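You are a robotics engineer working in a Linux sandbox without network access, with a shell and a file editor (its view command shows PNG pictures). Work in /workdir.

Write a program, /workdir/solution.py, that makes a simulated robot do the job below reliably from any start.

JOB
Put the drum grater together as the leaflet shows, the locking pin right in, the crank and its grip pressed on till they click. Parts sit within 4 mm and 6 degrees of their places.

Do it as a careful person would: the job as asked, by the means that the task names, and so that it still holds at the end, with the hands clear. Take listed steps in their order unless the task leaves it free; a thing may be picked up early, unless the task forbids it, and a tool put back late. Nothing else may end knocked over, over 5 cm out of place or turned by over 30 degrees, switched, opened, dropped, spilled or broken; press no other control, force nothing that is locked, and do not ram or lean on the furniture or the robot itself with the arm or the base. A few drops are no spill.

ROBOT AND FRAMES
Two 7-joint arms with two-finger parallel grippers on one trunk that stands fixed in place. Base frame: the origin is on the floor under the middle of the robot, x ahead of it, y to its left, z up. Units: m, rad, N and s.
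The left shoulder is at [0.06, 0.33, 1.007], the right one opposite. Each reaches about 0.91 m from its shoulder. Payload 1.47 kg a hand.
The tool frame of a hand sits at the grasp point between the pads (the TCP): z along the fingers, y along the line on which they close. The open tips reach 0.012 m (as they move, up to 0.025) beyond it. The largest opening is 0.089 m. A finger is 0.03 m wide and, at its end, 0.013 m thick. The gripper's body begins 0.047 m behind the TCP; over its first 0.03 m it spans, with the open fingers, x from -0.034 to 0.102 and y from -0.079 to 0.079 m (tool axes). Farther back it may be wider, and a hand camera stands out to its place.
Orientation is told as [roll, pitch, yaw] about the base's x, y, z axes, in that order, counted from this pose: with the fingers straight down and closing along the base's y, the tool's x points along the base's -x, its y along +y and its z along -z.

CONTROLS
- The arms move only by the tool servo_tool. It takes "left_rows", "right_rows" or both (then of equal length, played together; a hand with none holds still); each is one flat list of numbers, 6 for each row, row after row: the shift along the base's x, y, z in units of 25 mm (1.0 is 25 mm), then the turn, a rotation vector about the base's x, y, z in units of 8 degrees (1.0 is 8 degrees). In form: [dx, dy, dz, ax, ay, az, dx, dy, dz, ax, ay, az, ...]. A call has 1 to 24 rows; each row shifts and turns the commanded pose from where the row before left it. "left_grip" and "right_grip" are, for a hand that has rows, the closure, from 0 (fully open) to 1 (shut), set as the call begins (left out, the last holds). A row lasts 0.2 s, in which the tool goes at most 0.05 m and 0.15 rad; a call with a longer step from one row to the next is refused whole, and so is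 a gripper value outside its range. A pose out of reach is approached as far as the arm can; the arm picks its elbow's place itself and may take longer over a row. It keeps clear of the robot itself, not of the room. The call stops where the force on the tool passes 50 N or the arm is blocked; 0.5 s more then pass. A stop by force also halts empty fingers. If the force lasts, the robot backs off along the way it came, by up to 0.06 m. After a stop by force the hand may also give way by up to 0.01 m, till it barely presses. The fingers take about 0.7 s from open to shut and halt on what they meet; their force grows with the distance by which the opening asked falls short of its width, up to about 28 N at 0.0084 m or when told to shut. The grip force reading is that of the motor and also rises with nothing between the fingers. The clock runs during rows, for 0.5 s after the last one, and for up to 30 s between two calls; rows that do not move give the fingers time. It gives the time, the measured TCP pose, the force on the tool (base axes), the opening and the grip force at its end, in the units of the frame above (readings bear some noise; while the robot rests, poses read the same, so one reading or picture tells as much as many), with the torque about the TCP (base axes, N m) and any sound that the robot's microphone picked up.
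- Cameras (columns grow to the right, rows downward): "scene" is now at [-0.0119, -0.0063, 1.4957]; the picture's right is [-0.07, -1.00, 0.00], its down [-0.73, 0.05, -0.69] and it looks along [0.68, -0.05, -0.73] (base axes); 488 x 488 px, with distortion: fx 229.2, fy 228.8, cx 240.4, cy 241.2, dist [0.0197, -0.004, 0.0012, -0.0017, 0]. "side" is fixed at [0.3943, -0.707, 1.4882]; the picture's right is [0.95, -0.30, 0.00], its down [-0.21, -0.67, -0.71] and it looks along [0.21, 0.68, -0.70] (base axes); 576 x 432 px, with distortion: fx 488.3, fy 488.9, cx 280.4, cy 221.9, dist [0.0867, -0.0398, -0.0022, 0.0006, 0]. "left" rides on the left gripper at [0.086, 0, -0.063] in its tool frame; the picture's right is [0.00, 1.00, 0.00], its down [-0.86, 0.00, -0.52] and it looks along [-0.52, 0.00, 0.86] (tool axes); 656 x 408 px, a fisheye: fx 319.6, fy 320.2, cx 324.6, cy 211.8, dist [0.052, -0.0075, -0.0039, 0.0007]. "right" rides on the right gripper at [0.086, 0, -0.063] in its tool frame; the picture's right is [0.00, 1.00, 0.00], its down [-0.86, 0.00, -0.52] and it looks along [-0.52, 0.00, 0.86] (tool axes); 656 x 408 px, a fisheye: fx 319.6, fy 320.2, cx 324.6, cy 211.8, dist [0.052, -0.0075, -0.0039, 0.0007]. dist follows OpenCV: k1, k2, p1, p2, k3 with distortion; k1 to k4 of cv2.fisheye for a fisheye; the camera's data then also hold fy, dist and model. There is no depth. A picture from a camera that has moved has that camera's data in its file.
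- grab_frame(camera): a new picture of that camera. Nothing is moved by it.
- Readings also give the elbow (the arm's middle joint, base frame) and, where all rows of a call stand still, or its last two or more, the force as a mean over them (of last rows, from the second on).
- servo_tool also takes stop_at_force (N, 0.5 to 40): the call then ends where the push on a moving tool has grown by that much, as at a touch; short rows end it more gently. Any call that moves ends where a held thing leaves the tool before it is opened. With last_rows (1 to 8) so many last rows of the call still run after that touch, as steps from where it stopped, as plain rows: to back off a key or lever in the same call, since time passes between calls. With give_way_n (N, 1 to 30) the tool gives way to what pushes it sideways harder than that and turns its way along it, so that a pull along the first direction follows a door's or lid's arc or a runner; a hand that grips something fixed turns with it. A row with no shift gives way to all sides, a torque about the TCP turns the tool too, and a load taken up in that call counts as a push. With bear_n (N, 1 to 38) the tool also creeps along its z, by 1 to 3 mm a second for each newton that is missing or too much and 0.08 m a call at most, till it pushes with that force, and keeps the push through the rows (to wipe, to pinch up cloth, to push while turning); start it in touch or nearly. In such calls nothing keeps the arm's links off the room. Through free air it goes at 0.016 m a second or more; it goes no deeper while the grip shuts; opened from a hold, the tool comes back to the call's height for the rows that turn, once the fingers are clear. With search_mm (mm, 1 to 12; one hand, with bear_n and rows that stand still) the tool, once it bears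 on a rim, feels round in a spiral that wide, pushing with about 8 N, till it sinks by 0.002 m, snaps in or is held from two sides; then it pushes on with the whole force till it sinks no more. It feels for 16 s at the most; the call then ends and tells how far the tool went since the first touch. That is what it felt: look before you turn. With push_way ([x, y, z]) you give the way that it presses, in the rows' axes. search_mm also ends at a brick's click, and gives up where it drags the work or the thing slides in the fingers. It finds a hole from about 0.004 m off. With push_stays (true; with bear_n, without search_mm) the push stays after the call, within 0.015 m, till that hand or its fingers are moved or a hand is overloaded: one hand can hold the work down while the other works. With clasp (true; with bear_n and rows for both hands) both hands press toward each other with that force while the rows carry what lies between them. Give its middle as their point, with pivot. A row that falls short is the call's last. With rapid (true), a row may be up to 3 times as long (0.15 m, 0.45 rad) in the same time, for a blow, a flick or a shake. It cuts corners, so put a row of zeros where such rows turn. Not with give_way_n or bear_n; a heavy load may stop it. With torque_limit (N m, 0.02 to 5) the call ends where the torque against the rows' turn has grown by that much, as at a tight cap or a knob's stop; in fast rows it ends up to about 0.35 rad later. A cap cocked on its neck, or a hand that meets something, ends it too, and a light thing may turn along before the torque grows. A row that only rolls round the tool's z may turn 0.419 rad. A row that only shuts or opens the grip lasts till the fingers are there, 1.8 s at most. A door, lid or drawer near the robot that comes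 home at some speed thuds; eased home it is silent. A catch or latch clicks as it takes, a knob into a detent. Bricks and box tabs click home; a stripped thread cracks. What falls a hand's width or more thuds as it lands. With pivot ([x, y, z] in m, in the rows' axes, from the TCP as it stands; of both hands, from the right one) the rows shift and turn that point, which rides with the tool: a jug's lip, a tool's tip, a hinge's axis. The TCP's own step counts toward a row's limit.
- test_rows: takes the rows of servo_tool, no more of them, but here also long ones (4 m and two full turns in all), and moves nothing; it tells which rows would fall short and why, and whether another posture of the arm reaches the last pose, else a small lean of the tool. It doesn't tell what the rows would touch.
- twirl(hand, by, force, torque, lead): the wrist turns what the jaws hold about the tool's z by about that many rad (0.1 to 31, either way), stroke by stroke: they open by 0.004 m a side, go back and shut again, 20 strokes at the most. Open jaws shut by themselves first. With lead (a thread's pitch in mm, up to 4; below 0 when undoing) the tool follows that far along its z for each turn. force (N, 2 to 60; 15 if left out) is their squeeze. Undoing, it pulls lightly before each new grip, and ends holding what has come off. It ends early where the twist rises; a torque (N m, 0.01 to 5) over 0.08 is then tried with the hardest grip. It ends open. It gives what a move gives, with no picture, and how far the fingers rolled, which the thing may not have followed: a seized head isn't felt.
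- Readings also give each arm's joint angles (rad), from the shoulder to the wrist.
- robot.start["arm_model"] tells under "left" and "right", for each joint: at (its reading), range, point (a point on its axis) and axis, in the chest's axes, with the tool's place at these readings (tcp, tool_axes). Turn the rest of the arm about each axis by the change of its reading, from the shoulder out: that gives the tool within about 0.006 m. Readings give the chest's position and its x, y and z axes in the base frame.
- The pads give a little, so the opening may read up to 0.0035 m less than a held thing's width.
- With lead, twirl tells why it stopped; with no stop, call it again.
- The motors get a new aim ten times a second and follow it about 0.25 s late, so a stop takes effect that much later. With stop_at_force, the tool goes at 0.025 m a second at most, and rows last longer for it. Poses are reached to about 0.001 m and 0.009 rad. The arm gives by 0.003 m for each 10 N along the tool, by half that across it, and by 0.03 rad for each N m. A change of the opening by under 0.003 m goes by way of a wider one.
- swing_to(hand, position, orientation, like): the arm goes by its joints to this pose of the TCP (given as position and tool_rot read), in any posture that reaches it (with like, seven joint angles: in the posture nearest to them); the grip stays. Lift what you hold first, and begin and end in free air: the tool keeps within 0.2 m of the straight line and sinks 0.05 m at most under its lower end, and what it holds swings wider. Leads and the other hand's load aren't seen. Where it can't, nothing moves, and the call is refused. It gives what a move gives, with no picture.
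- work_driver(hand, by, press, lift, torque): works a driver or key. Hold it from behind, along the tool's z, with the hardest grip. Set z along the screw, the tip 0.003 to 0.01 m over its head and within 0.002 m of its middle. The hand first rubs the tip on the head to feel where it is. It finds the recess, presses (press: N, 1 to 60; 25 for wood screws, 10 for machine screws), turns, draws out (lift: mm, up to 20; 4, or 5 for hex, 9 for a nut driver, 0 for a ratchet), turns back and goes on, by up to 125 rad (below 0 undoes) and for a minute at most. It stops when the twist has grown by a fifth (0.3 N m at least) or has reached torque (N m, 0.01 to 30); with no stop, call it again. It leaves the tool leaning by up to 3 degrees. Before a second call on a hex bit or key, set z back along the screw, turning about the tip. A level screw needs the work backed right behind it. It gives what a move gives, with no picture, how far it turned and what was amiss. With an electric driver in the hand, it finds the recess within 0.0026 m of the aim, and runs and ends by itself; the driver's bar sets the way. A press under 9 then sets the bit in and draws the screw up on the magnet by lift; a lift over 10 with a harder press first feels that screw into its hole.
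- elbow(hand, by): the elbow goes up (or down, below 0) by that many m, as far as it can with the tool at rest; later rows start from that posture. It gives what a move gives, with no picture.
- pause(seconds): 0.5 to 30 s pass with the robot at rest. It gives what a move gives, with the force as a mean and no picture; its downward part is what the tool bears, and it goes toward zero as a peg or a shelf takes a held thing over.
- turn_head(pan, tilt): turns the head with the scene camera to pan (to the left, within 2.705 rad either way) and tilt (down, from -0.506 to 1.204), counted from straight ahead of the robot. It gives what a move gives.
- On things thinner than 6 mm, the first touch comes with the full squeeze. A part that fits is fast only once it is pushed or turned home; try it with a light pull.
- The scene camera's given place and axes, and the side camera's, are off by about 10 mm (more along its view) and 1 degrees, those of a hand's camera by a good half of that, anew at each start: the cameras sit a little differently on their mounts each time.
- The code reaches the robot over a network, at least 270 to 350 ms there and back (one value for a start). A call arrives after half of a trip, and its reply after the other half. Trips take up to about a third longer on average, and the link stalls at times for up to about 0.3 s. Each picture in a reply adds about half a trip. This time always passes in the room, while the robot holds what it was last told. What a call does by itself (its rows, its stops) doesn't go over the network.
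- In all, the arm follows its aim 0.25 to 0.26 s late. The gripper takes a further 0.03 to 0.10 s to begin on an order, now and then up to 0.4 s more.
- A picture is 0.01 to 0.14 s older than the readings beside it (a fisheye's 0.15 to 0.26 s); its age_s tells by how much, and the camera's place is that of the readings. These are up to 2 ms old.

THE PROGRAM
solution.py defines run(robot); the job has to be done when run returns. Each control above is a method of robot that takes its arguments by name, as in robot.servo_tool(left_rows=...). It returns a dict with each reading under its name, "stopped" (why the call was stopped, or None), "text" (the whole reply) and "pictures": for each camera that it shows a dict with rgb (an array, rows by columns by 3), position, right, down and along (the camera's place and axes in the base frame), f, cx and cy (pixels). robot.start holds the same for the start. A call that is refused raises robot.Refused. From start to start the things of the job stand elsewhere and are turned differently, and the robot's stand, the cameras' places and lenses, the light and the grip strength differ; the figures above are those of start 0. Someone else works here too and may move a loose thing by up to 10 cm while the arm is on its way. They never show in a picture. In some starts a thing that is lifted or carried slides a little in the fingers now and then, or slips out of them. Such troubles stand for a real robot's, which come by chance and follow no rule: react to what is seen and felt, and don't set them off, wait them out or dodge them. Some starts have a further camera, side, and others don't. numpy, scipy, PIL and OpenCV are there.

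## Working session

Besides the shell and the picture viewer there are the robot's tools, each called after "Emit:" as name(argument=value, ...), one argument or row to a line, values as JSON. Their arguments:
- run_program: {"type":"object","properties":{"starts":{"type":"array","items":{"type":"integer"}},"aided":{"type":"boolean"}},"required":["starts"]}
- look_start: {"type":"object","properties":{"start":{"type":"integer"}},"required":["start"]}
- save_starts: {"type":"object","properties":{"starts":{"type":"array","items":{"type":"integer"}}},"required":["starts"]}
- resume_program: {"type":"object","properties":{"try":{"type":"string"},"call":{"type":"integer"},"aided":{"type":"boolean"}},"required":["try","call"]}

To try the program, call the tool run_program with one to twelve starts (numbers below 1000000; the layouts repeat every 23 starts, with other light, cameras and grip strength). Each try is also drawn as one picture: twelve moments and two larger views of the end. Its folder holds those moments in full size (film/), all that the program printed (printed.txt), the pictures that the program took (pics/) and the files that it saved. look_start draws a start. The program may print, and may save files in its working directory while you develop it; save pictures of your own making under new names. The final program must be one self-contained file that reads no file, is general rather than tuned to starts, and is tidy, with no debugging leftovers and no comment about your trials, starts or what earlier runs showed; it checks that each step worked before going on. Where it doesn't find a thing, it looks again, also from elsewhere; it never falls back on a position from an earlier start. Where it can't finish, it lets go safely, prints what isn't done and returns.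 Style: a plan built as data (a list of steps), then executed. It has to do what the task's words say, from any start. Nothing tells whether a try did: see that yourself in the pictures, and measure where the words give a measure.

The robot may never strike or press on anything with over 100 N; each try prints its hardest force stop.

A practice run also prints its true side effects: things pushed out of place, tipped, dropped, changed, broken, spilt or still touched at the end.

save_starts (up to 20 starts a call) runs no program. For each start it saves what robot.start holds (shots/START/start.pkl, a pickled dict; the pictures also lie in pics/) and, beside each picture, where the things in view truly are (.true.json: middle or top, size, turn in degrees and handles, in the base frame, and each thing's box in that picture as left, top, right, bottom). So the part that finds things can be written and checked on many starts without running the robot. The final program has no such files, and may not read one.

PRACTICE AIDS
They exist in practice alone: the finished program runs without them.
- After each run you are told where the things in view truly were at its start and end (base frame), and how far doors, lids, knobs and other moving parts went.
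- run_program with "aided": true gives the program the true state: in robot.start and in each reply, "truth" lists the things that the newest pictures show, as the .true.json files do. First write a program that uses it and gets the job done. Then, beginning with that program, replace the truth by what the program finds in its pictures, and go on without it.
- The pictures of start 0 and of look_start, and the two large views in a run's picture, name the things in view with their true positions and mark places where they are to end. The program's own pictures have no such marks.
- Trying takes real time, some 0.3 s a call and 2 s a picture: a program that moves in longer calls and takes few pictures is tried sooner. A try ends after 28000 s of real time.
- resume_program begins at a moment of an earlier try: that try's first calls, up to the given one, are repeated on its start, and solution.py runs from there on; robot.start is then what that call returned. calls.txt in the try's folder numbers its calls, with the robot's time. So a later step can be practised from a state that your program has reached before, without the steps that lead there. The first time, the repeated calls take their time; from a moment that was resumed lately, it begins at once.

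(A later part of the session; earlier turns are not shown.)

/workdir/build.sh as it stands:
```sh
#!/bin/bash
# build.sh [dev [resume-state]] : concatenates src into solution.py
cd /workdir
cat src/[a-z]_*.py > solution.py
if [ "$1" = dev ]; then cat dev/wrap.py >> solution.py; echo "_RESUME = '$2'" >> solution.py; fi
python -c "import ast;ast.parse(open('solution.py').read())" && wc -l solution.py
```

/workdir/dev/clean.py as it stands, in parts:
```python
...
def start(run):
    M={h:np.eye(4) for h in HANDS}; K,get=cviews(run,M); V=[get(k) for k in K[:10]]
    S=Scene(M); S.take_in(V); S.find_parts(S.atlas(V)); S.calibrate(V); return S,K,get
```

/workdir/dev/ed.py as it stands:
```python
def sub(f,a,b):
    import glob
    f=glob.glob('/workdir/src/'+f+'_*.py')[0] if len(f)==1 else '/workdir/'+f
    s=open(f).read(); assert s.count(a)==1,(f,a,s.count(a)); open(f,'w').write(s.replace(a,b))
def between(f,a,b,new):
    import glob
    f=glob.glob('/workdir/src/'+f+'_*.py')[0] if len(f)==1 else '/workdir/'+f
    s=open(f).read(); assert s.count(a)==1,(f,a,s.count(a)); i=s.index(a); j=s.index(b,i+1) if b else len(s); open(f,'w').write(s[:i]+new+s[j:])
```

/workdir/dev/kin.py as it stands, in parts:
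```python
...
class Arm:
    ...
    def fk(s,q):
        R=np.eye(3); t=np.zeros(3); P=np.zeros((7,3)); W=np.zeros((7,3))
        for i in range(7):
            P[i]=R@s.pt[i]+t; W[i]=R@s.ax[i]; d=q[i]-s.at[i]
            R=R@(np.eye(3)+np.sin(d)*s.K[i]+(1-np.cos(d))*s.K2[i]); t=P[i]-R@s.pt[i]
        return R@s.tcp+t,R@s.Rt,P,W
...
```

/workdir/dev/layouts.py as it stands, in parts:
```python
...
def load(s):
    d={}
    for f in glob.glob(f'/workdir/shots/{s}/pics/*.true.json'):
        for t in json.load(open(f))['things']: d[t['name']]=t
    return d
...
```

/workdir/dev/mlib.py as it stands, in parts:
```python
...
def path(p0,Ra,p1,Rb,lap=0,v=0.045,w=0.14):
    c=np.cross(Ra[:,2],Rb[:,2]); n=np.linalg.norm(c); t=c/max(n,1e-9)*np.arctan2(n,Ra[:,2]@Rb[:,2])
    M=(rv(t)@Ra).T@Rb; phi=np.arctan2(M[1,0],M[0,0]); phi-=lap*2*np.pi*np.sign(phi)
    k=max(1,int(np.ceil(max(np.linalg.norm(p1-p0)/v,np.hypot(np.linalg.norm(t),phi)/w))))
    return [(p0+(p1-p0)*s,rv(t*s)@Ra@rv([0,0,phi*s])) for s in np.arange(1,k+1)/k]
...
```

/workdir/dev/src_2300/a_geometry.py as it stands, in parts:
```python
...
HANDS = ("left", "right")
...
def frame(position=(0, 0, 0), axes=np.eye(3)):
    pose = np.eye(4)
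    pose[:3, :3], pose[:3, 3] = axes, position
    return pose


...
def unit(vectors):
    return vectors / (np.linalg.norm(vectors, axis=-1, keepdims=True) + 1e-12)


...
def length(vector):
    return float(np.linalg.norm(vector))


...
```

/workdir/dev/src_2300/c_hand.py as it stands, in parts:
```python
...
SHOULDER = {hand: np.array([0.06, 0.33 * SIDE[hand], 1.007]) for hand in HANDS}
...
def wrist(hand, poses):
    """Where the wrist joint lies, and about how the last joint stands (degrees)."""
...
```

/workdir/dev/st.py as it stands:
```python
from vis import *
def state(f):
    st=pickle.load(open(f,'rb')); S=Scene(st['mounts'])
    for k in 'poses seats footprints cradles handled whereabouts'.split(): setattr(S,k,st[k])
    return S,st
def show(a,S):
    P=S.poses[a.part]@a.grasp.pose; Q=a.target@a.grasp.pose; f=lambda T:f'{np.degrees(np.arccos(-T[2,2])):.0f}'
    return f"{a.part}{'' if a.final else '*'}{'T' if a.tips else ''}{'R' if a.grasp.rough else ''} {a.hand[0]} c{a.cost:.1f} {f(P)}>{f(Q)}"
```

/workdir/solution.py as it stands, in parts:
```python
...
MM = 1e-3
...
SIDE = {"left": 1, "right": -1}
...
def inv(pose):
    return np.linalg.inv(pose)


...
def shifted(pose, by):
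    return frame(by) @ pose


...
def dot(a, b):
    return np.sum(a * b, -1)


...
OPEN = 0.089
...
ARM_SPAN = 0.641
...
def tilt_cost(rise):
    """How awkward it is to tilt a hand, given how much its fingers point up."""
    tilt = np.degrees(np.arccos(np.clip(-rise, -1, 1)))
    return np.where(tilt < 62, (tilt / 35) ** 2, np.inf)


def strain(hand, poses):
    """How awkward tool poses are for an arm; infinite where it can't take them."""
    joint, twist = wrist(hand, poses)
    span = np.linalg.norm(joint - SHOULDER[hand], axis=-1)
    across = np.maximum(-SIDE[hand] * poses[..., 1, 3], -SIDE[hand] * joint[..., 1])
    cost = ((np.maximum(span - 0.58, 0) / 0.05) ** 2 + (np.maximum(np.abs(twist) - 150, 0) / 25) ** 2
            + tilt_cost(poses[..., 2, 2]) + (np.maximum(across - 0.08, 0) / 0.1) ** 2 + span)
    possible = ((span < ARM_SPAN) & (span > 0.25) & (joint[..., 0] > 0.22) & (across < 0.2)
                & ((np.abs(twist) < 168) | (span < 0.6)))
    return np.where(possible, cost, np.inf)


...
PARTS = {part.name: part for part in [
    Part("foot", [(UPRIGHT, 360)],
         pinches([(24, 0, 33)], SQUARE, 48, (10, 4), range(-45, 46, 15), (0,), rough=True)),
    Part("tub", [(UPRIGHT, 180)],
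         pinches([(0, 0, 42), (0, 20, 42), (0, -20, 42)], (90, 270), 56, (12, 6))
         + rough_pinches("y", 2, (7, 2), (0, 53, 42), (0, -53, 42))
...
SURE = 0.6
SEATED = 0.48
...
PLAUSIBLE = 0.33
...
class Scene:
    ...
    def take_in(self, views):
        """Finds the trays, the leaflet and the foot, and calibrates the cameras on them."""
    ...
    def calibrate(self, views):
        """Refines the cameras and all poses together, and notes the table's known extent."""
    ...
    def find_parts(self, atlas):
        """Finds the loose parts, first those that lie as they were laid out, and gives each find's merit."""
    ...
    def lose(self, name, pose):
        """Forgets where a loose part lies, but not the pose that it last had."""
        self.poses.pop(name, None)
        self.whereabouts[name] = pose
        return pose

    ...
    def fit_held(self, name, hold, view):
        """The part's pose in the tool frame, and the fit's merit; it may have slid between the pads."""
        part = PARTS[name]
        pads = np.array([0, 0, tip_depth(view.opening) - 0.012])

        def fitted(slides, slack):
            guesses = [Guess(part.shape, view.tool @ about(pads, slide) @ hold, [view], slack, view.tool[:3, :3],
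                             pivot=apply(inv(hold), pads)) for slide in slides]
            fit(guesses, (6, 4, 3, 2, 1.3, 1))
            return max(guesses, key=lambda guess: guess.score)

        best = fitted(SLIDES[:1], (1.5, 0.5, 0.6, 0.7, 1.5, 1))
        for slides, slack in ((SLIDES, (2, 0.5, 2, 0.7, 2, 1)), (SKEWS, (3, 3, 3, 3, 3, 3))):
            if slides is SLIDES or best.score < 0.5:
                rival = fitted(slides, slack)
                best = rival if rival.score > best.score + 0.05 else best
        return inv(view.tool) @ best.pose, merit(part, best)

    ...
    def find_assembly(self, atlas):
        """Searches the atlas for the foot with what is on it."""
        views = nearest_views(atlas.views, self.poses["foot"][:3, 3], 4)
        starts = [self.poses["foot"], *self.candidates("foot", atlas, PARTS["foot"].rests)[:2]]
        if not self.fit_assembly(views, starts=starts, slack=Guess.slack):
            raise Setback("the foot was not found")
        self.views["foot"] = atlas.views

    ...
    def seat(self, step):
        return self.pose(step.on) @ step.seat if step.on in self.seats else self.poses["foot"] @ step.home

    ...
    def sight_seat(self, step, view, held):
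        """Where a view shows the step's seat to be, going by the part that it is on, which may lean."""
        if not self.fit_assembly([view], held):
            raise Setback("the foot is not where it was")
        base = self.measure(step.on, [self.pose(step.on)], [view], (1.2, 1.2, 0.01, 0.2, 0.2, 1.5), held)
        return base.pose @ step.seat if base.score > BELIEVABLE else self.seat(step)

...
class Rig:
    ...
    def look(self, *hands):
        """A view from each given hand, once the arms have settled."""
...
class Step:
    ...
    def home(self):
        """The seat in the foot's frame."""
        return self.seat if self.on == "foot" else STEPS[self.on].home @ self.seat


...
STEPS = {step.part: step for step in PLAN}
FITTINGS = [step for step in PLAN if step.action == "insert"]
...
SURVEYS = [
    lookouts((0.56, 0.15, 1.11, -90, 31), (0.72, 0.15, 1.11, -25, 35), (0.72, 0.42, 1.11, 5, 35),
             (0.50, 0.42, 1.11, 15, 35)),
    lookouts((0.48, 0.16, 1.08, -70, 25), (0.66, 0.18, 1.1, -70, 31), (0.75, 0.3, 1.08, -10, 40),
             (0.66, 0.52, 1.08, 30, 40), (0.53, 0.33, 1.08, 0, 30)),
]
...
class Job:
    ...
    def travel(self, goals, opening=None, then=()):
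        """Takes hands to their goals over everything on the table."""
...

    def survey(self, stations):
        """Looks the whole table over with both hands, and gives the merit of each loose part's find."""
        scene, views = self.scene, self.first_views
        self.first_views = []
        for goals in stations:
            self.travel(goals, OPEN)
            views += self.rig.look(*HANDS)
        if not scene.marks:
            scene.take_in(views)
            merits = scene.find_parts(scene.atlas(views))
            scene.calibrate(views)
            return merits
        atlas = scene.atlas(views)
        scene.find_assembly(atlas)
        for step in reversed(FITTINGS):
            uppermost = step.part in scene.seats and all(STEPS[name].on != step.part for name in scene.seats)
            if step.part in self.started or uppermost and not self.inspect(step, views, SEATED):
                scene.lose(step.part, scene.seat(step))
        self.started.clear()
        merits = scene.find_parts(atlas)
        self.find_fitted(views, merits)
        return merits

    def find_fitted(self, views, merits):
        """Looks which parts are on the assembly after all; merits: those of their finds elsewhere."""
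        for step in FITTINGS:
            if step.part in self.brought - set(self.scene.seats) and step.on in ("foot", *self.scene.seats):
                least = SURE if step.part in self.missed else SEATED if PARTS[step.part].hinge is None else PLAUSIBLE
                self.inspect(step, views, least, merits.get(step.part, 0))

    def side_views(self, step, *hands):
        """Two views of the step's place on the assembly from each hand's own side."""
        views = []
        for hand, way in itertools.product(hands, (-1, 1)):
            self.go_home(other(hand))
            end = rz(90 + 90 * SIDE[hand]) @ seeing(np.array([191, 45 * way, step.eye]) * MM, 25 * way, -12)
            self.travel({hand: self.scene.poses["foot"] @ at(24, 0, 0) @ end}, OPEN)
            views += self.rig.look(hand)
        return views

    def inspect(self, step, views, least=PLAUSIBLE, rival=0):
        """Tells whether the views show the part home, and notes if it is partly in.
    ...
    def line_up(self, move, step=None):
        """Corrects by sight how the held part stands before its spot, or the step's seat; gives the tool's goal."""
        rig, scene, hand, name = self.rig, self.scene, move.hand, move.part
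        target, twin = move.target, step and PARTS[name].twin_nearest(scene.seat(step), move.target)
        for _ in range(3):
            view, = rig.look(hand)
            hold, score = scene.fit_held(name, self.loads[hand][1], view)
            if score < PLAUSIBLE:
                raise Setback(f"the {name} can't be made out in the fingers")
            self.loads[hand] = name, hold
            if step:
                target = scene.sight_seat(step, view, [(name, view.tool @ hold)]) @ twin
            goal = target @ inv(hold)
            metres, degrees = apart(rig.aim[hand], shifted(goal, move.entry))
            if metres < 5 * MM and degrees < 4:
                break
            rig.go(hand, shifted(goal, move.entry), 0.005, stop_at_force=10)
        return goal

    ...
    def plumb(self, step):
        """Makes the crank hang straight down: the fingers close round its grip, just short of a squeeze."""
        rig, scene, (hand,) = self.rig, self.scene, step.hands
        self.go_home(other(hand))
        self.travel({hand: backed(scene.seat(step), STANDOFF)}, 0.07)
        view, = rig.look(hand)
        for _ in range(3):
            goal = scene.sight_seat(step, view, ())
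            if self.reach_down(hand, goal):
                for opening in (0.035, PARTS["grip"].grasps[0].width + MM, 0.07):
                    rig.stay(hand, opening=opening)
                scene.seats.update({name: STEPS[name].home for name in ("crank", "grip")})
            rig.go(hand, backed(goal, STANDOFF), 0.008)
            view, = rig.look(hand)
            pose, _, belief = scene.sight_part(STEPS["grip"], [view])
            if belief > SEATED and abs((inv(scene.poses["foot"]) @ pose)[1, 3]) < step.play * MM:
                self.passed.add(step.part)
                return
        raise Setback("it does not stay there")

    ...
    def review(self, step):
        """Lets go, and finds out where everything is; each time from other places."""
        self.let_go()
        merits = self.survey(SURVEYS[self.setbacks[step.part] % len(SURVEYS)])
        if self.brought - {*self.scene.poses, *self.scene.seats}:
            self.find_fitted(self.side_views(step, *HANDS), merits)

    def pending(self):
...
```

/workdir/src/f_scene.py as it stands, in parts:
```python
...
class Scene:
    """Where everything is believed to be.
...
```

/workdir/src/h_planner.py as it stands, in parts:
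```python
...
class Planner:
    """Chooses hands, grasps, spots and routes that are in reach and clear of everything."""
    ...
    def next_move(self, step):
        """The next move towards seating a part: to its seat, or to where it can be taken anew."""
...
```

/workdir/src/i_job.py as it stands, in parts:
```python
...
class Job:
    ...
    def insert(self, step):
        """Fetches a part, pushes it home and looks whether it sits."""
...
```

```bash
cd /workdir; cat > dev/t80.py <<'E'
import sys,glob,pickle
sys.path.insert(0,'/workdir/dev'); sys.path.insert(0,'/workdir')
import numpy as np
exec(''.join(open(f).read() for f in sorted(glob.glob('/workdir/src/[a-c]_*.py'))))
from kin import Arm
s=pickle.load(open(sorted(glob.glob('shots/*/start.pkl'))[0],'rb'))
arms={h:Arm(s,h) for h in HANDS}
rows=[];seen=set()
for f in sorted(glob.glob('runs/03[3-8]*/arms.txt')):
    for l in open(f):
        t=l.split(); v=np.array(t[2:],float)
        if len(v)!=20: continue
        for k,h in enumerate(HANDS):
            q=v[10*k:10*k+7]; key=(h,*np.round(q,1))
            if key in seen: continue
            seen.add(key)
            p,R,P,W=arms[h].fk(q); T=frame(p,R); j,tw=wrist(h,T)
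            arm=j-SHOULDER[h]; span=length(arm)
            lean=np.degrees(np.arccos(np.clip(unit(arm)@T[:3,2],-1,1)))
            tilt=np.degrees(np.arccos(-T[2,2]))
            rows.append((span,tilt,lean,length(P[5]-j),P[3][2],q[4],q[5],f[5:-9],t[0],h))
pickle.dump(rows,open('dev/t80.pkl','wb'))
a=np.array([r[:7] for r in rows]); print(len(a))
print('by angle between fingers and shoulder->wrist')
for lo in range(0,150,10):
    m=(a[:,2]>=lo)&(a[:,2]<lo+10)
    if m.any(): print(lo,m.sum(),'wristerr mm',np.percentile(a[m,3],[50,90,100]).round(3)*1e3,'elbowz',np.percentile(a[m,4],[0,10,50]).round(2),'|q5|',np.percentile(abs(a[m,5]),[50,90,100]).round(2),'q6',np.percentile(a[m,6],[0,50]).round(2),'span',np.percentile(a[m,0],[0,50]).round(2))
for r in rows:
    if r[3]>0.06: print(np.round(r[:7],2),r[7:])
E
python dev/t80.py | head -90
```

```text
3762
by angle between fingers and shoulder->wrist
20 6 wristerr mm [ 38. 103. 105.] elbowz [1.11 1.12 1.15] |q5| [0.36 2.45 2.46] q6 [-0.74 -0.7 ] span [0.29 0.34]
30 6 wristerr mm [121. 146. 146.] elbowz [1.05 1.06 1.16] |q5| [2.48 2.72 2.72] q6 [0.08 0.46] span [0.28 0.31]
40 14 wristerr mm [ 87. 131. 151.] elbowz [1.05 1.07 1.19] |q5| [1.52 2.5  2.97] q6 [-0.19  0.19] span [0.26 0.42]
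50 45 wristerr mm [26. 82. 98.] elbowz [1.06 1.1  1.26] |q5| [0.55 1.52 1.92] q6 [-0.16  0.2 ] span [0.27 0.37]
60 179 wristerr mm [24. 47. 79.] elbowz [0.98 1.19 1.27] |q5| [0.42 0.88 1.66] q6 [-0.17  0.2 ] span [0.23 0.41]
70 268 wristerr mm [20. 39. 71.] elbowz [1.04 1.16 1.28] |q5| [0.38 0.82 1.48] q6 [0.05 0.45] span [0.21 0.46]
80 304 wristerr mm [14. 30. 61.] elbowz [1.06 1.15 1.24] |q5| [0.31 0.66 1.2 ] q6 [0.22 0.65] span [0.23 0.48]
90 1045 wristerr mm [15. 35. 65.] elbowz [1.08 1.18 1.26] |q5| [0.3  0.67 1.3 ] q6 [0.4  0.78] span [0.26 0.47]
100 1019 wristerr mm [  8.  24. 152.] elbowz [1.12 1.2  1.27] |q5| [0.16 0.47 2.87] q6 [-1.35  0.99] span [0.28 0.49]
110 514 wristerr mm [  9.  33. 152.] elbowz [1.02 1.24 1.28] |q5| [0.17 0.62 2.74] q6 [-1.66  1.15] span [0.31 0.48]
120 322 wristerr mm [ 1. 15. 45.] elbowz [1.16 1.24 1.3 ] |q5| [0.02 0.31 0.8 ] q6 [1.04 1.26] span [0.37 0.48]
130 32 wristerr mm [10. 22. 29.] elbowz [1.12 1.24 1.29] |q5| [0.15 0.4  0.52] q6 [1.28 1.38] span [0.39 0.43]
140 8 wristerr mm [35. 38. 38.] elbowz [1.08 1.08 1.11] |q5| [0.9  1.55 1.55] q6 [1.52 2.41] span [0.41 0.63]
[ 0.32 38.45 66.15  0.07  1.29  1.41  0.44] ('033_start84', '190', 'right')
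[ 0.35 38.13 57.58  0.08  1.26  1.56  0.37] ('033_start84', '193', 'right')
[ 0.35 37.46 58.41  0.08  1.26  1.53  0.37] ('033_start84', '196', 'right')
[ 0.35 37.86 60.69  0.08  1.27  1.46  0.37] ('033_start84', '197', 'right')
[ 0.41 44.12 57.82  0.07  1.27  1.25  0.23] ('033_start84', '199', 'right')
[ 0.42 45.34 52.13  0.08  1.26  1.38  0.15] ('033_start84', '200', 'right')
[ 0.41 44.82 49.3   0.09  1.25  1.51  0.12] ('033_start84', '203', 'right')
[ 0.37 44.65 56.71  0.08  1.28  1.4   0.2 ] ('033_start84', '205', 'right')
[3.600e-01 3.163e+01 5.935e+01 6.000e-02 1.270e+00 1.020e+00 4.000e-02] ('033_start85', '262', 'right')
[3.600e-01 3.162e+01 5.941e+01 6.000e-02 1.270e+00 1.010e+00 4.000e-02] ('033_start85', '263', 'right')
[ 2.600e-01  3.539e+01  9.188e+01  7.000e-02  1.160e+00 -1.300e+00
  1.080e+00] ('033_start86', '298', 'right')
[4.6000e-01 2.2000e-01 1.1774e+02 6.0000e-02 1.0200e+00 1.4600e+00
 2.1800e+00] ('033_start87', '207', 'right')
[ 2.700e-01  3.516e+01  9.181e+01  6.000e-02  1.190e+00 -1.230e+00
  9.700e-01] ('034_start89', '270', 'right')
[ 0.28 17.68 67.38  0.07  1.26 -1.37  0.34] ('034_start90', '187', 'left')
[ 0.28 18.07 67.13  0.07  1.26 -1.38  0.34] ('034_start90', '190', 'left')
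[ 2.800e-01  1.816e+01  7.085e+01  7.000e-02  1.270e+00 -1.240e+00
  3.400e-01] ('034_start90', '191', 'left')
[2.800e-01 4.667e+01 7.453e+01 7.000e-02 1.300e+00 1.300e+00 5.300e-01] ('034_start92', '138', 'left')
[ 3.500e-01  4.525e+01  5.644e+01  8.000e-02  1.280e+00 -1.290e+00
  3.000e-02] ('036_start101', '114', 'left')
[ 0.3  44.34 48.88  0.1   1.29 -1.92  0.41] ('036_start101', '318', 'right')
[ 0.27 55.75 50.23  0.1   1.3  -1.92  0.45] ('036_start101', '322', 'right')
[ 0.28 58.86 34.47  0.1   1.28 -2.25  0.78] ('036_start101', '323', 'right')
[ 0.33 58.3  23.18  0.1   1.25 -2.46  0.78] ('036_start101', '326', 'right')
[ 0.33 58.16 24.77  0.1   1.26 -2.43  0.73] ('036_start101', '330', 'right')
[ 2.700e-01  3.519e+01  9.214e+01  6.000e-02  1.170e+00 -1.270e+00
  1.040e+00] ('036_start101', '413', 'right')
[ 0.27 62.01 42.94  0.09  1.28 -2.11  0.87] ('037_start105', '427', 'right')
[ 0.33 61.63 38.54  0.09  1.25 -2.18  0.85] ('037_start105', '430', 'right')
[ 0.32 61.6  39.87  0.09  1.26 -2.15  0.82] ('037_start105', '434', 'right')
[ 0.28 45.08 64.5   0.08  0.98 -1.66  0.74] ('037_start105', '436', 'right')
[ 3.300e-01  1.793e+01  6.919e+01  6.000e-02  1.260e+00 -1.160e+00
  3.400e-01] ('037_start106', '120', 'left')
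[3.000e-01 3.164e+01 6.281e+01 7.000e-02 1.290e+00 1.130e+00 5.000e-02] ('038_start103', '419', 'right')
[ 0.35 59.77 50.26  0.09  1.28 -1.9   0.72] ('038_start109', '215', 'left')
[ 0.35 60.53 45.64  0.09  1.27 -2.02  0.8 ] ('038_start109', '218', 'left')
[ 0.31 60.48 53.96  0.08  1.29 -1.88  0.81] ('038_start109', '225', 'left')
[ 0.39 38.95 51.87  0.09  1.26 -1.5   0.13] ('038_start110', '193', 'right')
[ 0.43 39.03 43.96  0.1   1.21 -1.68  0.09] ('038_start110', '196', 'right')
[ 0.43 38.74 46.77  0.09  1.22 -1.54  0.1 ] ('038_start110', '200', 'right')
[ 2.800e-01  4.446e+01  7.210e+01  7.000e-02  1.300e+00 -1.260e+00
  4.000e-01] ('038_start110', '206', 'right')
[ 2.800e-01  4.420e+01  7.201e+01  7.000e-02  1.300e+00 -1.270e+00
  4.000e-01] ('038_start110', '208', 'right')
[ 0.25 30.38 66.6   0.07  1.3  -1.29  0.16] ('038_start110', '348', 'right')
[3.200e-01 4.586e+01 8.379e+01 6.000e-02 1.300e+00 1.200e+00 7.800e-01] ('038_start110', '582', 'right')
[3.200e-01 5.026e+01 7.377e+01 7.000e-02 1.280e+00 1.480e+00 8.300e-01] ('038_start110', '583', 'right')
[ 0.31 30.12 69.98  0.07  1.28  1.28  0.4 ] ('038_start110', '591', 'right')
[3.000e-01 3.005e+01 7.356e+01 6.000e-02 1.290e+00 1.190e+00 4.300e-01] ('038_start110', '595', 'right')
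[ 0.31 60.14 38.06  0.15  1.08  2.7   0.08] ('038_start110', '597', 'right')
[ 0.3  60.06 36.28  0.15  1.08  2.72  0.11] ('038_start110', '600', 'right')
[ 0.31 59.96 33.64  0.15  1.05  2.72  0.15] ('038_start110', '603', 'right')
[ 0.26 59.53 41.89  0.14  1.09  2.67  0.06] ('038_start110', '605', 'right')
[2.600e-01 5.950e+01 4.175e+01 1.500e-01 1.110e+00 2.970e+00 3.000e-02] ('038_start110', '606', 'right')
[  0.48   0.23 106.49   0.15   1.15   2.87  -1.35] ('038_start110', '608', 'right')
[ 5.1000e-01  1.1000e-01  1.1547e+02  1.5000e-01  1.1200e+00  2.7400e+00
 -1.6600e+00] ('038_start110', '614', 'right')
[ 5.1000e-01  1.1000e-01  1.1547e+02  1.5000e-01  1.1200e+00  2.7400e+00
 -1.6600e+00] ('038_start110', '615', 'right')
```

```bash
cd /workdir; dev/L 038_start104 | grep -A40 -m1 "plumb" | grep "sight_part\|sight_seat\|servo" | cut -c1-170 | head -30; for r in runs/03[678]*; do dev/L $(basename $r) | awk '/ plumb /{p=1} / check /{p=0} p&&/sight_part grip/' | cut -c1-130 | sed "s/^/$(basename $r) /"; done
```

```text
464 904s . servo rx24 p[ 552.9 -221.8 1057. ] F[0.4 1. 0.8] w69.9 T[-3. 0. -1.] 
465 907s . servo rx13 p[ 549.6 -241. 907.1] F[-0.4 -0.4 0.3] w69.9 T[-1. 1. -1.] 
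467 908s sight_seat crank straight down -> d[ 0.2 -0.3 0.1] foot err[0.5 2.7 0.8] yaw0.5 up[-0. -0. 10.] tilt0 
468 913s . servo rx14 p[ 552.4 -223. 844.2] F[-1. 0.2 0.6] w69.9 sf7 
469 914s . servo rx1 p[ 552.2 -223.1 844.3] F[ 0.9 0.2 -0.1] w34.8 T[-2. -1. 0.] 
470 916s . servo rx1 p[ 552.2 -223.1 844.3] F[-0.2 0.5 -0.1] w24.1 T[ 0. -3. 1.] 
471 917s . servo rx1 p[ 552.2 -223.1 844.3] F[ 0.4 1. -0.1] w69.6 T[2. 1. 4.] 
472 920s . servo rx9 p[ 549.3 -239.2 907.1] F[ 0.2 -0.1 -0.3] w69.6 T[1. 0. 2.] 
474 921s sight_part grip -> off4.6 merit0.56 est[-2. 4.1 0.5] true[-2.7 4.7 -0.3] tilt90
474 921s sight_seat crank straight down -> d[ 0.3 -0.4 0.1] foot err[0.5 2.7 0.8] yaw0.5 up[-0. -0. 10.] tilt0 
475 926s . servo rx14 p[ 551.5 -222.2 844.2] F[ 0.4 -0.2 0.4] w69.6 sf7 
476 927s . servo rx1 p[ 551.3 -222.5 843.9] F[0.4 0.2 0.9] w34.2 T[-1. -3. 2.] 
477 928s . servo rx1 p[ 551.3 -222.6 843.9] F[-0.1 0.8 -0.1] w24.5 T[3. 1. 0.] 
478 930s . servo rx1 p[ 551.3 -222.5 843.9] F[-0.5 -0.1 0.3] w69.8 T[ 0. -2. 1.] 
479 932s . servo rx9 p[ 548.6 -239.2 906.9] F[ 0.2 -0.1 0.1] w69.8 T[ 1. -5. 3.] 
481 933s sight_part grip -> off3.7 merit0.59 est[-2. 3. 0.5] true[-2.4 2.7 -0.3] tilt90
481 933s sight_seat crank straight down -> d[ 0.3 -0.1 0.1] foot err[0.3 2.8 0.8] yaw0.3 up[-0. -0. 10.] tilt0 
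482 938s . servo rx13 p[ 550.4 -222.2 844.1] F[-0.1 0.3 0.7] w69.8 sf7 
483 940s . servo rx1 p[ 550.5 -222.2 844.4] F[0.1 0.7 0.3] w34.6 T[-3. -5. 0.] 
484 941s . servo rx1 p[ 550.5 -222.3 844.4] F[-0.5 -0.4 -0.3] w24.1 T[ 0. -1. -4.] 
485 942s . servo rx1 p[ 550.5 -222.2 844.4] F[ 0. 0.5 -0.1] w70.4 T[ 1. -2. 0.] 
486 945s . servo rx9 p[ 548.7 -238.5 908. ] F[-0.6 0. -0.2] w70.4 T[ 0. -1. 2.] 
488 946s sight_part grip -> off3.5 merit0.61 est[-2.3 2.6 0.4] true[-2.4 2.7 -0.3] tilt90
491 954s . servo lx24 p[461.7 206.1 986.1] F[-1.1 0.4 0.8] w88.7 rx24 p[ 470.4 -210.2 986.5] F[-0.2 -0.4 -0.4] w88.7 
492 955s . servo lx3 p[461.5 206. 986.2] F[ 0. -0.5 -0.7] w88.7 rx3 p[ 462.4 -207.4 986.7] F[0.6 0.2 0.4] w88.7 
500 964s . servo lx7 p[ 646.3 219.2 1001.6] F[0.2 0. 0.4] w88.7 rx7 p[ 647. -220.9 1002.6] F[-0.6 0.2 -0.2] w88.7 
507 971s . servo lx11 p[725.4 305.5 976.3] F[ 0.5 -0.1 0.2] w88.7 rx11 p[ 723.3 -303.7 974.3] F[-0.7 0.3 -0.4] w88.7 
514 978s . servo lx8 p[638.2 506.8 976.9] F[ 0.4 -0.9 -0.2] w88.7 rx8 p[ 637.8 -506. 977.4] F[ 0.8 -0.2 -0.3] w88.7 
036_start100 402 841s sight_part grip -> off2.4 merit0.62 est[-1.7 1.6 0.5] true[-1.3 3. -0.3] tilt90
036_start101 564 1123s sight_part grip -> off1.9 merit0.66 est[-1.7 0.5 0.3] true[-1.6 0.5 -0.3] tilt90
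036_start102 362 722s sight_part grip -> off1.7 merit0.64 est[-1.6 -0.1 0.6] true[-2. 0.9 -0.3] tilt90
036_start98 344 730s sight_part grip -> off2.4 merit0.71 est[-2.4 -0. 0.6] true[-2.7 1.2 -0.3] tilt90
037_start105 488 982s sight_part grip -> off1.9 merit0.66 est[-1.7 0.1 0.7] true[-1.3 -1. -0.3] tilt90
037_start106 467 930s sight_part grip -> off1.5 merit0.68 est[-1.3 -0.1 0.6] true[-1.2 -1. -0.3] tilt90
037_start107 383 801s sight_part grip -> off2.2 merit0.67 est[-1.8 1. 0.7] true[-1.6 2.1 -0.3] tilt90
038_start103 501 1013s sight_part grip -> off2.1 merit0.72 est[-2. 0.3 0.4] true[-1.7 2.2 -0.3] tilt90
038_start104 474 921s sight_part grip -> off4.6 merit0.56 est[-2. 4.1 0.5] true[-2.7 4.7 -0.3] tilt90
038_start104 481 933s sight_part grip -> off3.7 merit0.59 est[-2. 3. 0.5] true[-2.4 2.7 -0.3] tilt90
038_start104 488 946s sight_part grip -> off3.5 merit0.61 est[-2.3 2.6 0.4] true[-2.4 2.7 -0.3] tilt90
038_start104 525 988s sight_part grip -> off3.9 merit0.71 est[-2.5 2.9 -0.3] true[-2.4 2.7 -0.3] tilt90
038_start104 544 1039s sight_part grip -> off3.4 merit0.61 est[-2.2 2.6 0.3] true[-2.4 2.7 -0.3] tilt90
038_start104 551 1052s sight_part grip -> off3.7 merit0.58 est[-2.2 2.9 0.4] true[-2.4 2.7 -0.3] tilt90
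038_start104 558 1064s sight_part grip -> off3.7 merit0.56 est[-2.3 2.9 0.3] true[-2.4 2.7 -0.3] tilt90
038_start104 599 1123s sight_part grip -> off11.5 merit0.35 est[11.2 2.7 -0.4] true[-2.4 2.7 -0.3] tilt90
038_start104 599 1123s sight_part grip -> off0.6 merit0.57 est[-2.9 3.2 0.1] true[-2.4 2.7 -0.3] tilt90
038_start104 639 1224s sight_part grip -> off3.9 merit0.60 est[-2.1 3.2 0.4] true[-2.4 2.7 -0.3] tilt90
038_start104 646 1237s sight_part grip -> off3.8 merit0.60 est[-2.3 3.1 0.5] true[-2.4 2.7 -0.3] tilt90
038_start104 653 1250s sight_part grip -> off3.6 merit0.62 est[-2.3 2.7 0.4] true[-2.4 2.7 -0.3] tilt90
038_start104 690 1292s sight_part grip -> off4.4 merit0.73 est[-2.9 3.3 -0. ] true[-2.4 2.7 -0.3] tilt90
038_start104 705 1339s sight_part grip -> off3.3 merit0.60 est[-2.3 2.4 0.6] true[-2.3 1.7 -0.3] tilt90
038_start108 764 1567s sight_part grip -> off3.7 merit0.64 est[-2.4 -2.7 0.6] true[-2.3 -3.9 -0.3] tilt90
038_start108 771 1580s sight_part grip -> off2.4 merit0.64 est[-2.3 -0.6 0.7] true[-2.1 -1.9 -0.3] tilt90
038_start109 718 1418s sight_part grip -> off1.7 merit0.64 est[-1.7 0.1 0.4] true[-2.3 0.9 -0.3] tilt90
038_start110 905 1833s sight_part grip -> off1.9 merit0.72 est[-1.9 0.3 0.4] true[-1.4 -0. -0.3] tilt90
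```

```bash
cd /workdir; cp -r src dev/src_0035; python - <<'E'
import sys; sys.path.insert(0,'dev')
from ed import *
sub('f','''                best = rival if rival.score > best.score + 0.05 else best''',
'''                best = rival if rival.score > best.score + (0.05 if best.score < SURE else 0.12) else best''')
sub('c','''    across = np.maximum(-SIDE[hand] * poses[..., 1, 3], -SIDE[hand] * joint[..., 1])
    cost = ((np.maximum(span - 0.58, 0) / 0.05) ** 2 + (np.maximum(np.abs(twist) - 150, 0) / 25) ** 2
            + tilt_cost(poses[..., 2, 2]) + (np.maximum(across - 0.08, 0) / 0.1) ** 2 + span)
    possible = ((span < ARM_SPAN) & (span > 0.25) & (joint[..., 0] > 0.22) & (across < 0.2)
''','''    straight = dot(joint - SHOULDER[hand], poses[..., :3, 2]) / span
    across = np.maximum(-SIDE[hand] * poses[..., 1, 3], -SIDE[hand] * joint[..., 1])
    cost = span + tilt_cost(poses[..., 2, 2]) + sum(np.maximum(excess, 0) ** 2 for excess in (
        (span - 0.58) / 0.05, (np.abs(twist) - 150) / 25, (straight - 0.5) / 0.1, (across - 0.08) / 0.1))
    possible = ((span < ARM_SPAN) & (span > 0.25) & (joint[..., 0] > 0.22) & (straight < 0.74) & (across < 0.2)
''')
between('i','''    def survey(self, stations):''','''    def side_views(''','''    def survey(self, stations):
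        """Looks the whole table over with both hands, and the assembly from the sides if a part of it is in doubt."""
        scene, views = self.scene, self.first_views
        self.first_views = []
        for goals in stations:
            self.travel(goals, OPEN)
            views += self.rig.look(*HANDS)
        if not scene.marks:
            scene.take_in(views)
            scene.find_parts(scene.atlas(views))
            scene.calibrate(views)
            return
        atlas = scene.atlas(views)
        scene.find_assembly(atlas)
        for step in reversed(FITTINGS):
            uppermost = step.part in scene.seats and all(STEPS[name].on != step.part for name in scene.seats)
            if step.part in self.started or uppermost and not self.inspect(step, views, SEATED):
                scene.lose(step.part, scene.seat(step))
        self.started.clear()
        merits = scene.find_parts(atlas)
        self.find_fitted(views, merits)
        for step in FITTINGS:
            if self.astray(step) and step.part not in self.started and merits.get(step.part, 0) < SURE:
                self.find_fitted(self.side_views(step, *HANDS), merits)

    def astray(self, step):
        """Whether a part was brought to the assembly, and is not known to be home."""
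        return step.part in self.brought - set(self.scene.seats) and step.on in ("foot", *self.scene.seats)

    def find_fitted(self, views, merits):
        """Looks which parts are on the assembly after all; merits: those of their finds elsewhere."""
        for step in filter(self.astray, FITTINGS):
            least = SURE if step.part in self.missed else SEATED if PARTS[step.part].hinge is None else PLAUSIBLE
            self.inspect(step, views, least, merits.get(step.part, 0))

''')
sub('i','''        merits = self.survey(SURVEYS[self.setbacks[step.part] % len(SURVEYS)])
        if self.brought - {*self.scene.poses, *self.scene.seats}:
            self.find_fitted(self.side_views(step, *HANDS), merits)
''','''        self.survey(SURVEYS[self.setbacks[step.part] % len(SURVEYS)])
''')
sub('i','''        view, = rig.look(hand)
        for _ in range(3):
            goal = scene.sight_seat(step, view, ())
''','''        view, = rig.look(hand)
        trim = 0
        for _ in range(3):
            goal = shifted(scene.sight_seat(step, view, ()), scene.poses["foot"][:3, 1] * trim)
''')
sub('i','''            if belief > SEATED and abs((inv(scene.poses["foot"]) @ pose)[1, 3]) < step.play * MM:
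                self.passed.add(step.part)
                return
''','''            aside = (inv(scene.poses["foot"]) @ pose)[1, 3]
            if belief > SEATED and abs(aside) < step.play * MM:
                self.passed.add(step.part)
                return
            trim -= 0.5 * np.clip(aside, -4 * MM, 4 * MM) * (belief > SEATED)
''')
E
./build.sh; awk 'length>120' solution.py; cat dev/t70.py | head -40; ls dev
```

```text
2295 solution.py
from st import *
# review surveys of real runs: run, state, first view, drop point, true middle
C=[('037_start104','state_104_icolumn.pkl',16,(555,19),(587,131,761)),('037_start104','state_104_icolumn.pkl',24,(555,19),(587,131,761)),
   ('037_start103','state_164_ipin.pkl',24,(449,87),(476,86,748)),('037_start103','state_164_ipin.pkl',32,(449,87),(476,86,748))]
for run,f,lo,near,c in C[int(sys.argv[1])::2]:
    L=loadviews(run); S,st=state(f'/workdir/runs/{run}/{f}'); n=st['step']; S.poses.pop(n,None); t0=time.time()
    V=[mk(l,st['mounts']) for l in L[lo:lo+8+2*(lo in (24,32) and (run,lo)!=('037_start103',24))]]; print([l['tag'] for l in L[lo-1:lo+11]].count('survey '),end=' ')
    P,m=S.search_fallen(n,V,[],np.r_[near,800]*MM); print(run,lo,round(m,2),apply(P,SHAPES[n].middle)*1e3-c,np.round(P[2,:3],2).tolist(),f'{time.time()-t0:.0f}s',flush=True)
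L
S
armblob.py
cal.pkl
cal11.pkl
cam.py
clean.py
dims.py
dims2.py
dims3.py
drops.txt
drp.py
e1.py
e2.py
e3.py
e4.py
e5.py
e6.py
e7.py
e8.py
e9.py
ed.py
endchk.py
falls
geo.py
kin.py
layouts.py
mlib.py
models0.py
mont.py
ortho.py
rect.py
src_0035
src_1700
src_1845
src_2035
src_2300
st.py
survey0.py
sv.py
t1.py
t10.py
t11.py
t12.py
t13.py
t14.py
t15.py
t16.py
t17.py
t18.py
t19.py
t2.py
t20.py
t21.py
t22.py
t23.py
t24.py
t25.py
t26.py
t27.py
t28.py
t3.py
t30.py
t31.py
t32.py
t33.py
t4.py
t40.py
t41.py
t42.py
t43.py
t44.py
t45.py
t46.py
t47.py
t48.py
t5.py
t50.py
t51.py
t52.py
t53.py
t6.py
t60.py
t61.py
t62.py
t63.py
t63b.py
t64.py
t65.py
t66.py
t67.py
t68.py
t69.py
t7.py
t70.py
t71.py
t72.py
t73.py
t74.py
t75.py
t76.py
t8.py
t80.pkl
t80.py
t9.py
tl.py
vis.py
wrap.py
xlib.py
zoom.py
```

```bash
cd /workdir; cat dev/st.py; cat dev/t71.py; head -12 dev/vis.py; ls runs/038_start110/state* | wc -l; ls runs/03[3-8]*/state_*_i* | wc -l
```

```text
from vis import *
def state(f):
    st=pickle.load(open(f,'rb')); S=Scene(st['mounts'])
    for k in 'poses seats footprints cradles handled whereabouts'.split(): setattr(S,k,st[k])
    return S,st
def show(a,S):
    P=S.poses[a.part]@a.grasp.pose; Q=a.target@a.grasp.pose; f=lambda T:f'{np.degrees(np.arccos(-T[2,2])):.0f}'
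    return f"{a.part}{'' if a.final else '*'}{'T' if a.tips else ''}{'R' if a.grasp.rough else ''} {a.hand[0]} c{a.cost:.1f} {f(P)}>{f(Q)}"
from st import *
C=[('037_start104','state_104_icolumn.pkl'),('037_start103','state_164_ipin.pkl')]
for run,f in C:
    S,st=state(f'/workdir/runs/{run}/{f}'); n=st['step']; PL=Planner(S); t0=time.time()
    print(n,S.poses[n][:3,3]*1e3,heading(S.poses[n]),'foot',S.poses['foot'][:3,3]*1e3,heading(S.poses['foot']))
    for _ in range(5):
        m=PL.next_move(STEPS[n]); T=S.poses[m.part]@m.grasp.pose
        print(show(m,S),'SHOVE'*m.shove,T[:3,3]*1e3,T[:3,0],T[:3,2],m.entry*1e3,m.target[:3,3]*1e3,f'{time.time()-t0:.0f}s',flush=True)
        if m.final or m.tips: break
        S.poses[m.part]=m.target
import sys,pickle,glob,time
for f in sorted(glob.glob('/workdir/src/[a-i]_*.py')): exec(compile(open(f).read(),f,'exec'))
np.set_printoptions(precision=1,suppress=True,linewidth=170)
def loadlog(s): return pickle.load(open(glob.glob(f'/workdir/runs/0[12][90]_start{s}/log.pkl')[0],'rb'))
def truths(L):
    T={t['name']:t for l in L for t in l['truth']}; X={}
    for name,t in T.items():
        n=name.split()[-1]; c=np.array(t['centre'])
        if n=='pin': X[n]=frame(c)@rz(t['yaw']+90)
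        elif n=='drum': X[n]=frame(c)@rz(T['drum tray']['yaw'])
        elif n=='grip': X[n]=frame(c)@rz(T['crank tray']['yaw'])
        elif n=='crank': X[n]=frame(c)@rz(t['yaw']-90)@rx(90)
22
249
```

```bash
cd /workdir; cat > dev/t81.py <<'E'
from st import *
ns={}
for f in sorted(glob.glob('/workdir/dev/src_0035/[a-c]_*.py')): exec(open(f).read(),ns)
old,new=ns['strain'],strain
fs=sorted(glob.glob('/workdir/runs/03[3-8]*/state_*_i*'))[int(sys.argv[1])::2]; n_same=0
def bend(m,S):
    return [int(np.degrees(np.arccos(unit(wrist(m.hand,T)[0]-SHOULDER[m.hand])@T[:3,2]))) for T in (S.poses[m.part]@m.grasp.pose,m.target@m.grasp.pose)]
for f in fs:
    out=[]
    for fn in (old,new):
        strain=fn
        try: S,st=state(f)
        except KeyError:
            st=pickle.load(open(f,'rb')); S=Scene(st['mounts'])
            for k in 'poses seats footprints cradles handled whereabouts'.split():
                if k in st: setattr(S,k,st[k])
        n=st['step']; PL=Planner(S); o=[]; worst=180
        if n not in S.poses: break
        try:
            for _ in range(4):
                m=PL.next_move(STEPS[n]); b=bend(m,S); worst=min(worst,*b); o.append(show(m,S)+'SHOVE'*m.shove+str(b))
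                if m.final or m.tips: break
                S.poses[m.part]=m.target
        except Setback as e: o.append(str(e)); worst=0
        out.append(o)
        if worst>62 and fn is old: break
    if len(out)==2 and out[0]!=out[1]: print(f[14:],'\n  old',out[0],'\n  new',out[1],flush=True)
    else: n_same+=1
print('same',n_same)
E
cd dev; export OMP_NUM_THREADS=1 OPENBLAS_NUM_THREADS=1; (timeout 550 python t81.py 0 > /tmp/a0 2>&1 &  timeout 550 python t81.py 1 > /tmp/a1 2>&1; wait); cat /tmp/a0 /tmp/a1
```

```text
same 125
same 124
```

```bash
cd /workdir/dev; sed -i 's/^        strain=fn/        sys.modules["vis"].strain=fn/' t81.py; export OMP_NUM_THREADS=1 OPENBLAS_NUM_THREADS=1; (timeout 550 python t81.py 0 > /tmp/a0 2>&1 &  timeout 550 python t81.py 1 > /tmp/a1 2>&1; wait); cat /tmp/a0 /tmp/a1
```

```text
033_start83/state_292_ihopper.pkl 
  old ['hopper r c3.4 30>30[56, 97]'] 
  new ['hopper r c3.6 30>30[56, 97]']
033_start84/state_183_ihousin.pkl 
  old ['housing* r c8.2 39>45[56, 49]', 'housing r c2.4 15>15[95, 100]'] 
  new ['housing* r c8.5 39>45[56, 73]', 'housing r c2.3 15>15[88, 100]']
034_start90/state_119_icolumn.pkl 
  old ['column r c6.2 60>30[22, 73]'] 
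  new ['column l c7.2 60>30[116, 73]']
034_start92/state_116_ihousin.pkl 
  old ['housing* l c7.9 45>45[42, 62]', 'housing l c1.8 15>15[115, 93]'] 
  new ['housing* l c13.3 45>45[42, 62]', 'housing l c1.8 15>15[115, 93]']
036_start101/state_295_icrank.pkl 
  old ['crank*R r c10.0 3>3[95, 95]', 'crank*R r c7.8 44>45[40, 72]', 'crank r c1.3 15>5[104, 103]'] 
  new ['crank*R r c10.3 3>3[95, 94]', 'crank*R r c7.7 58>30[60, 62]', 'crank r c1.4 15>5[82, 103]']
036_start101/state_440_ihopper.pkl 
  old ['hopper r c2.6 30>30[57, 91]'] 
  new ['hopper r c2.6 15>15[75, 102]']
037_start104/state_135_icolumn.pkl 
  old ['column*R r c13.1 32>61[98, 23]', 'column r c1.3 0>0[98, 100]'] 
  new ['column*R r c13.3 32>61[98, 63]', 'column r c1.2 0>0[98, 100]']
037_start105/state_405_ipusher.pkl 
  old ['pusher*R r c8.4 2>2[92, 91]', 'pusher*R r c8.6 62>45[35, 60]', 'pusher r c1.0 0>0[99, 116]'] 
  new ['pusher*R r c8.6 2>2[92, 92]', 'pusher*R r c8.5 62>45[74, 60]', 'pusher r c1.0 0>0[99, 116]']
037_start106/state_403_ihopper.pkl 
  old ['hopper r c3.4 30>30[56, 100]'] 
  new ['hopper r c3.6 30>30[56, 100]']
same 116
033_start87/state_27_itub.pkl 
  old ['tub r c2.6 30>30[55, 67]'] 
  new ['tub r c2.7 15>15[75, 82]']
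034_start92/state_45_itub.pkl 
  old ['tub*R l c9.0 30>30[56, 76]', 'tub l c2.0 15>15[78, 78]'] 
  new ['tub*R l c9.2 30>30[57, 80]', 'tub l c1.7 15>15[77, 78]']
036_start101/state_95_iousing.pkl 
  old ['housing* l c9.5 45>45[46, 48]', 'housing l c2.1 0>0[100, 107]'] 
  new ['housing* l c13.1 45>45[47, 73]', 'housing l c2.0 0>0[100, 107]']
038_start110/state_130_iousing.pkl 
  old ['housing* r c5.8 9>9[103, 103]', 'housing* l c6.5 22>60[73, 44]', 'housing r c1.5 15>15[82, 107]'] 
  new ['housing* r c6.0 9>9[103, 102]', 'housing r c4.2 36>45[72, 71]']
038_start110/state_29_itub.pkl 
  old ['tub r c2.6 30>30[55, 67]'] 
  new ['tub r c2.6 15>15[75, 82]']
038_start110/state_488_ipusher.pkl 
  old ['pusher*R r c8.4 0>0[91, 92]', 'pusher r c5.1 60>30[55, 95]'] 
  new ['pusher*R r c8.6 0>0[91, 92]', 'pusher r c5.2 60>30[92, 95]']
same 118
```

```bash
cd /workdir; ./build.sh; python -m pyflakes solution.py 2>&1 | head; cp solution.py dev/solution_0055.py
```

```text
2295 solution.py
python3.13: No module named pyflakes
```

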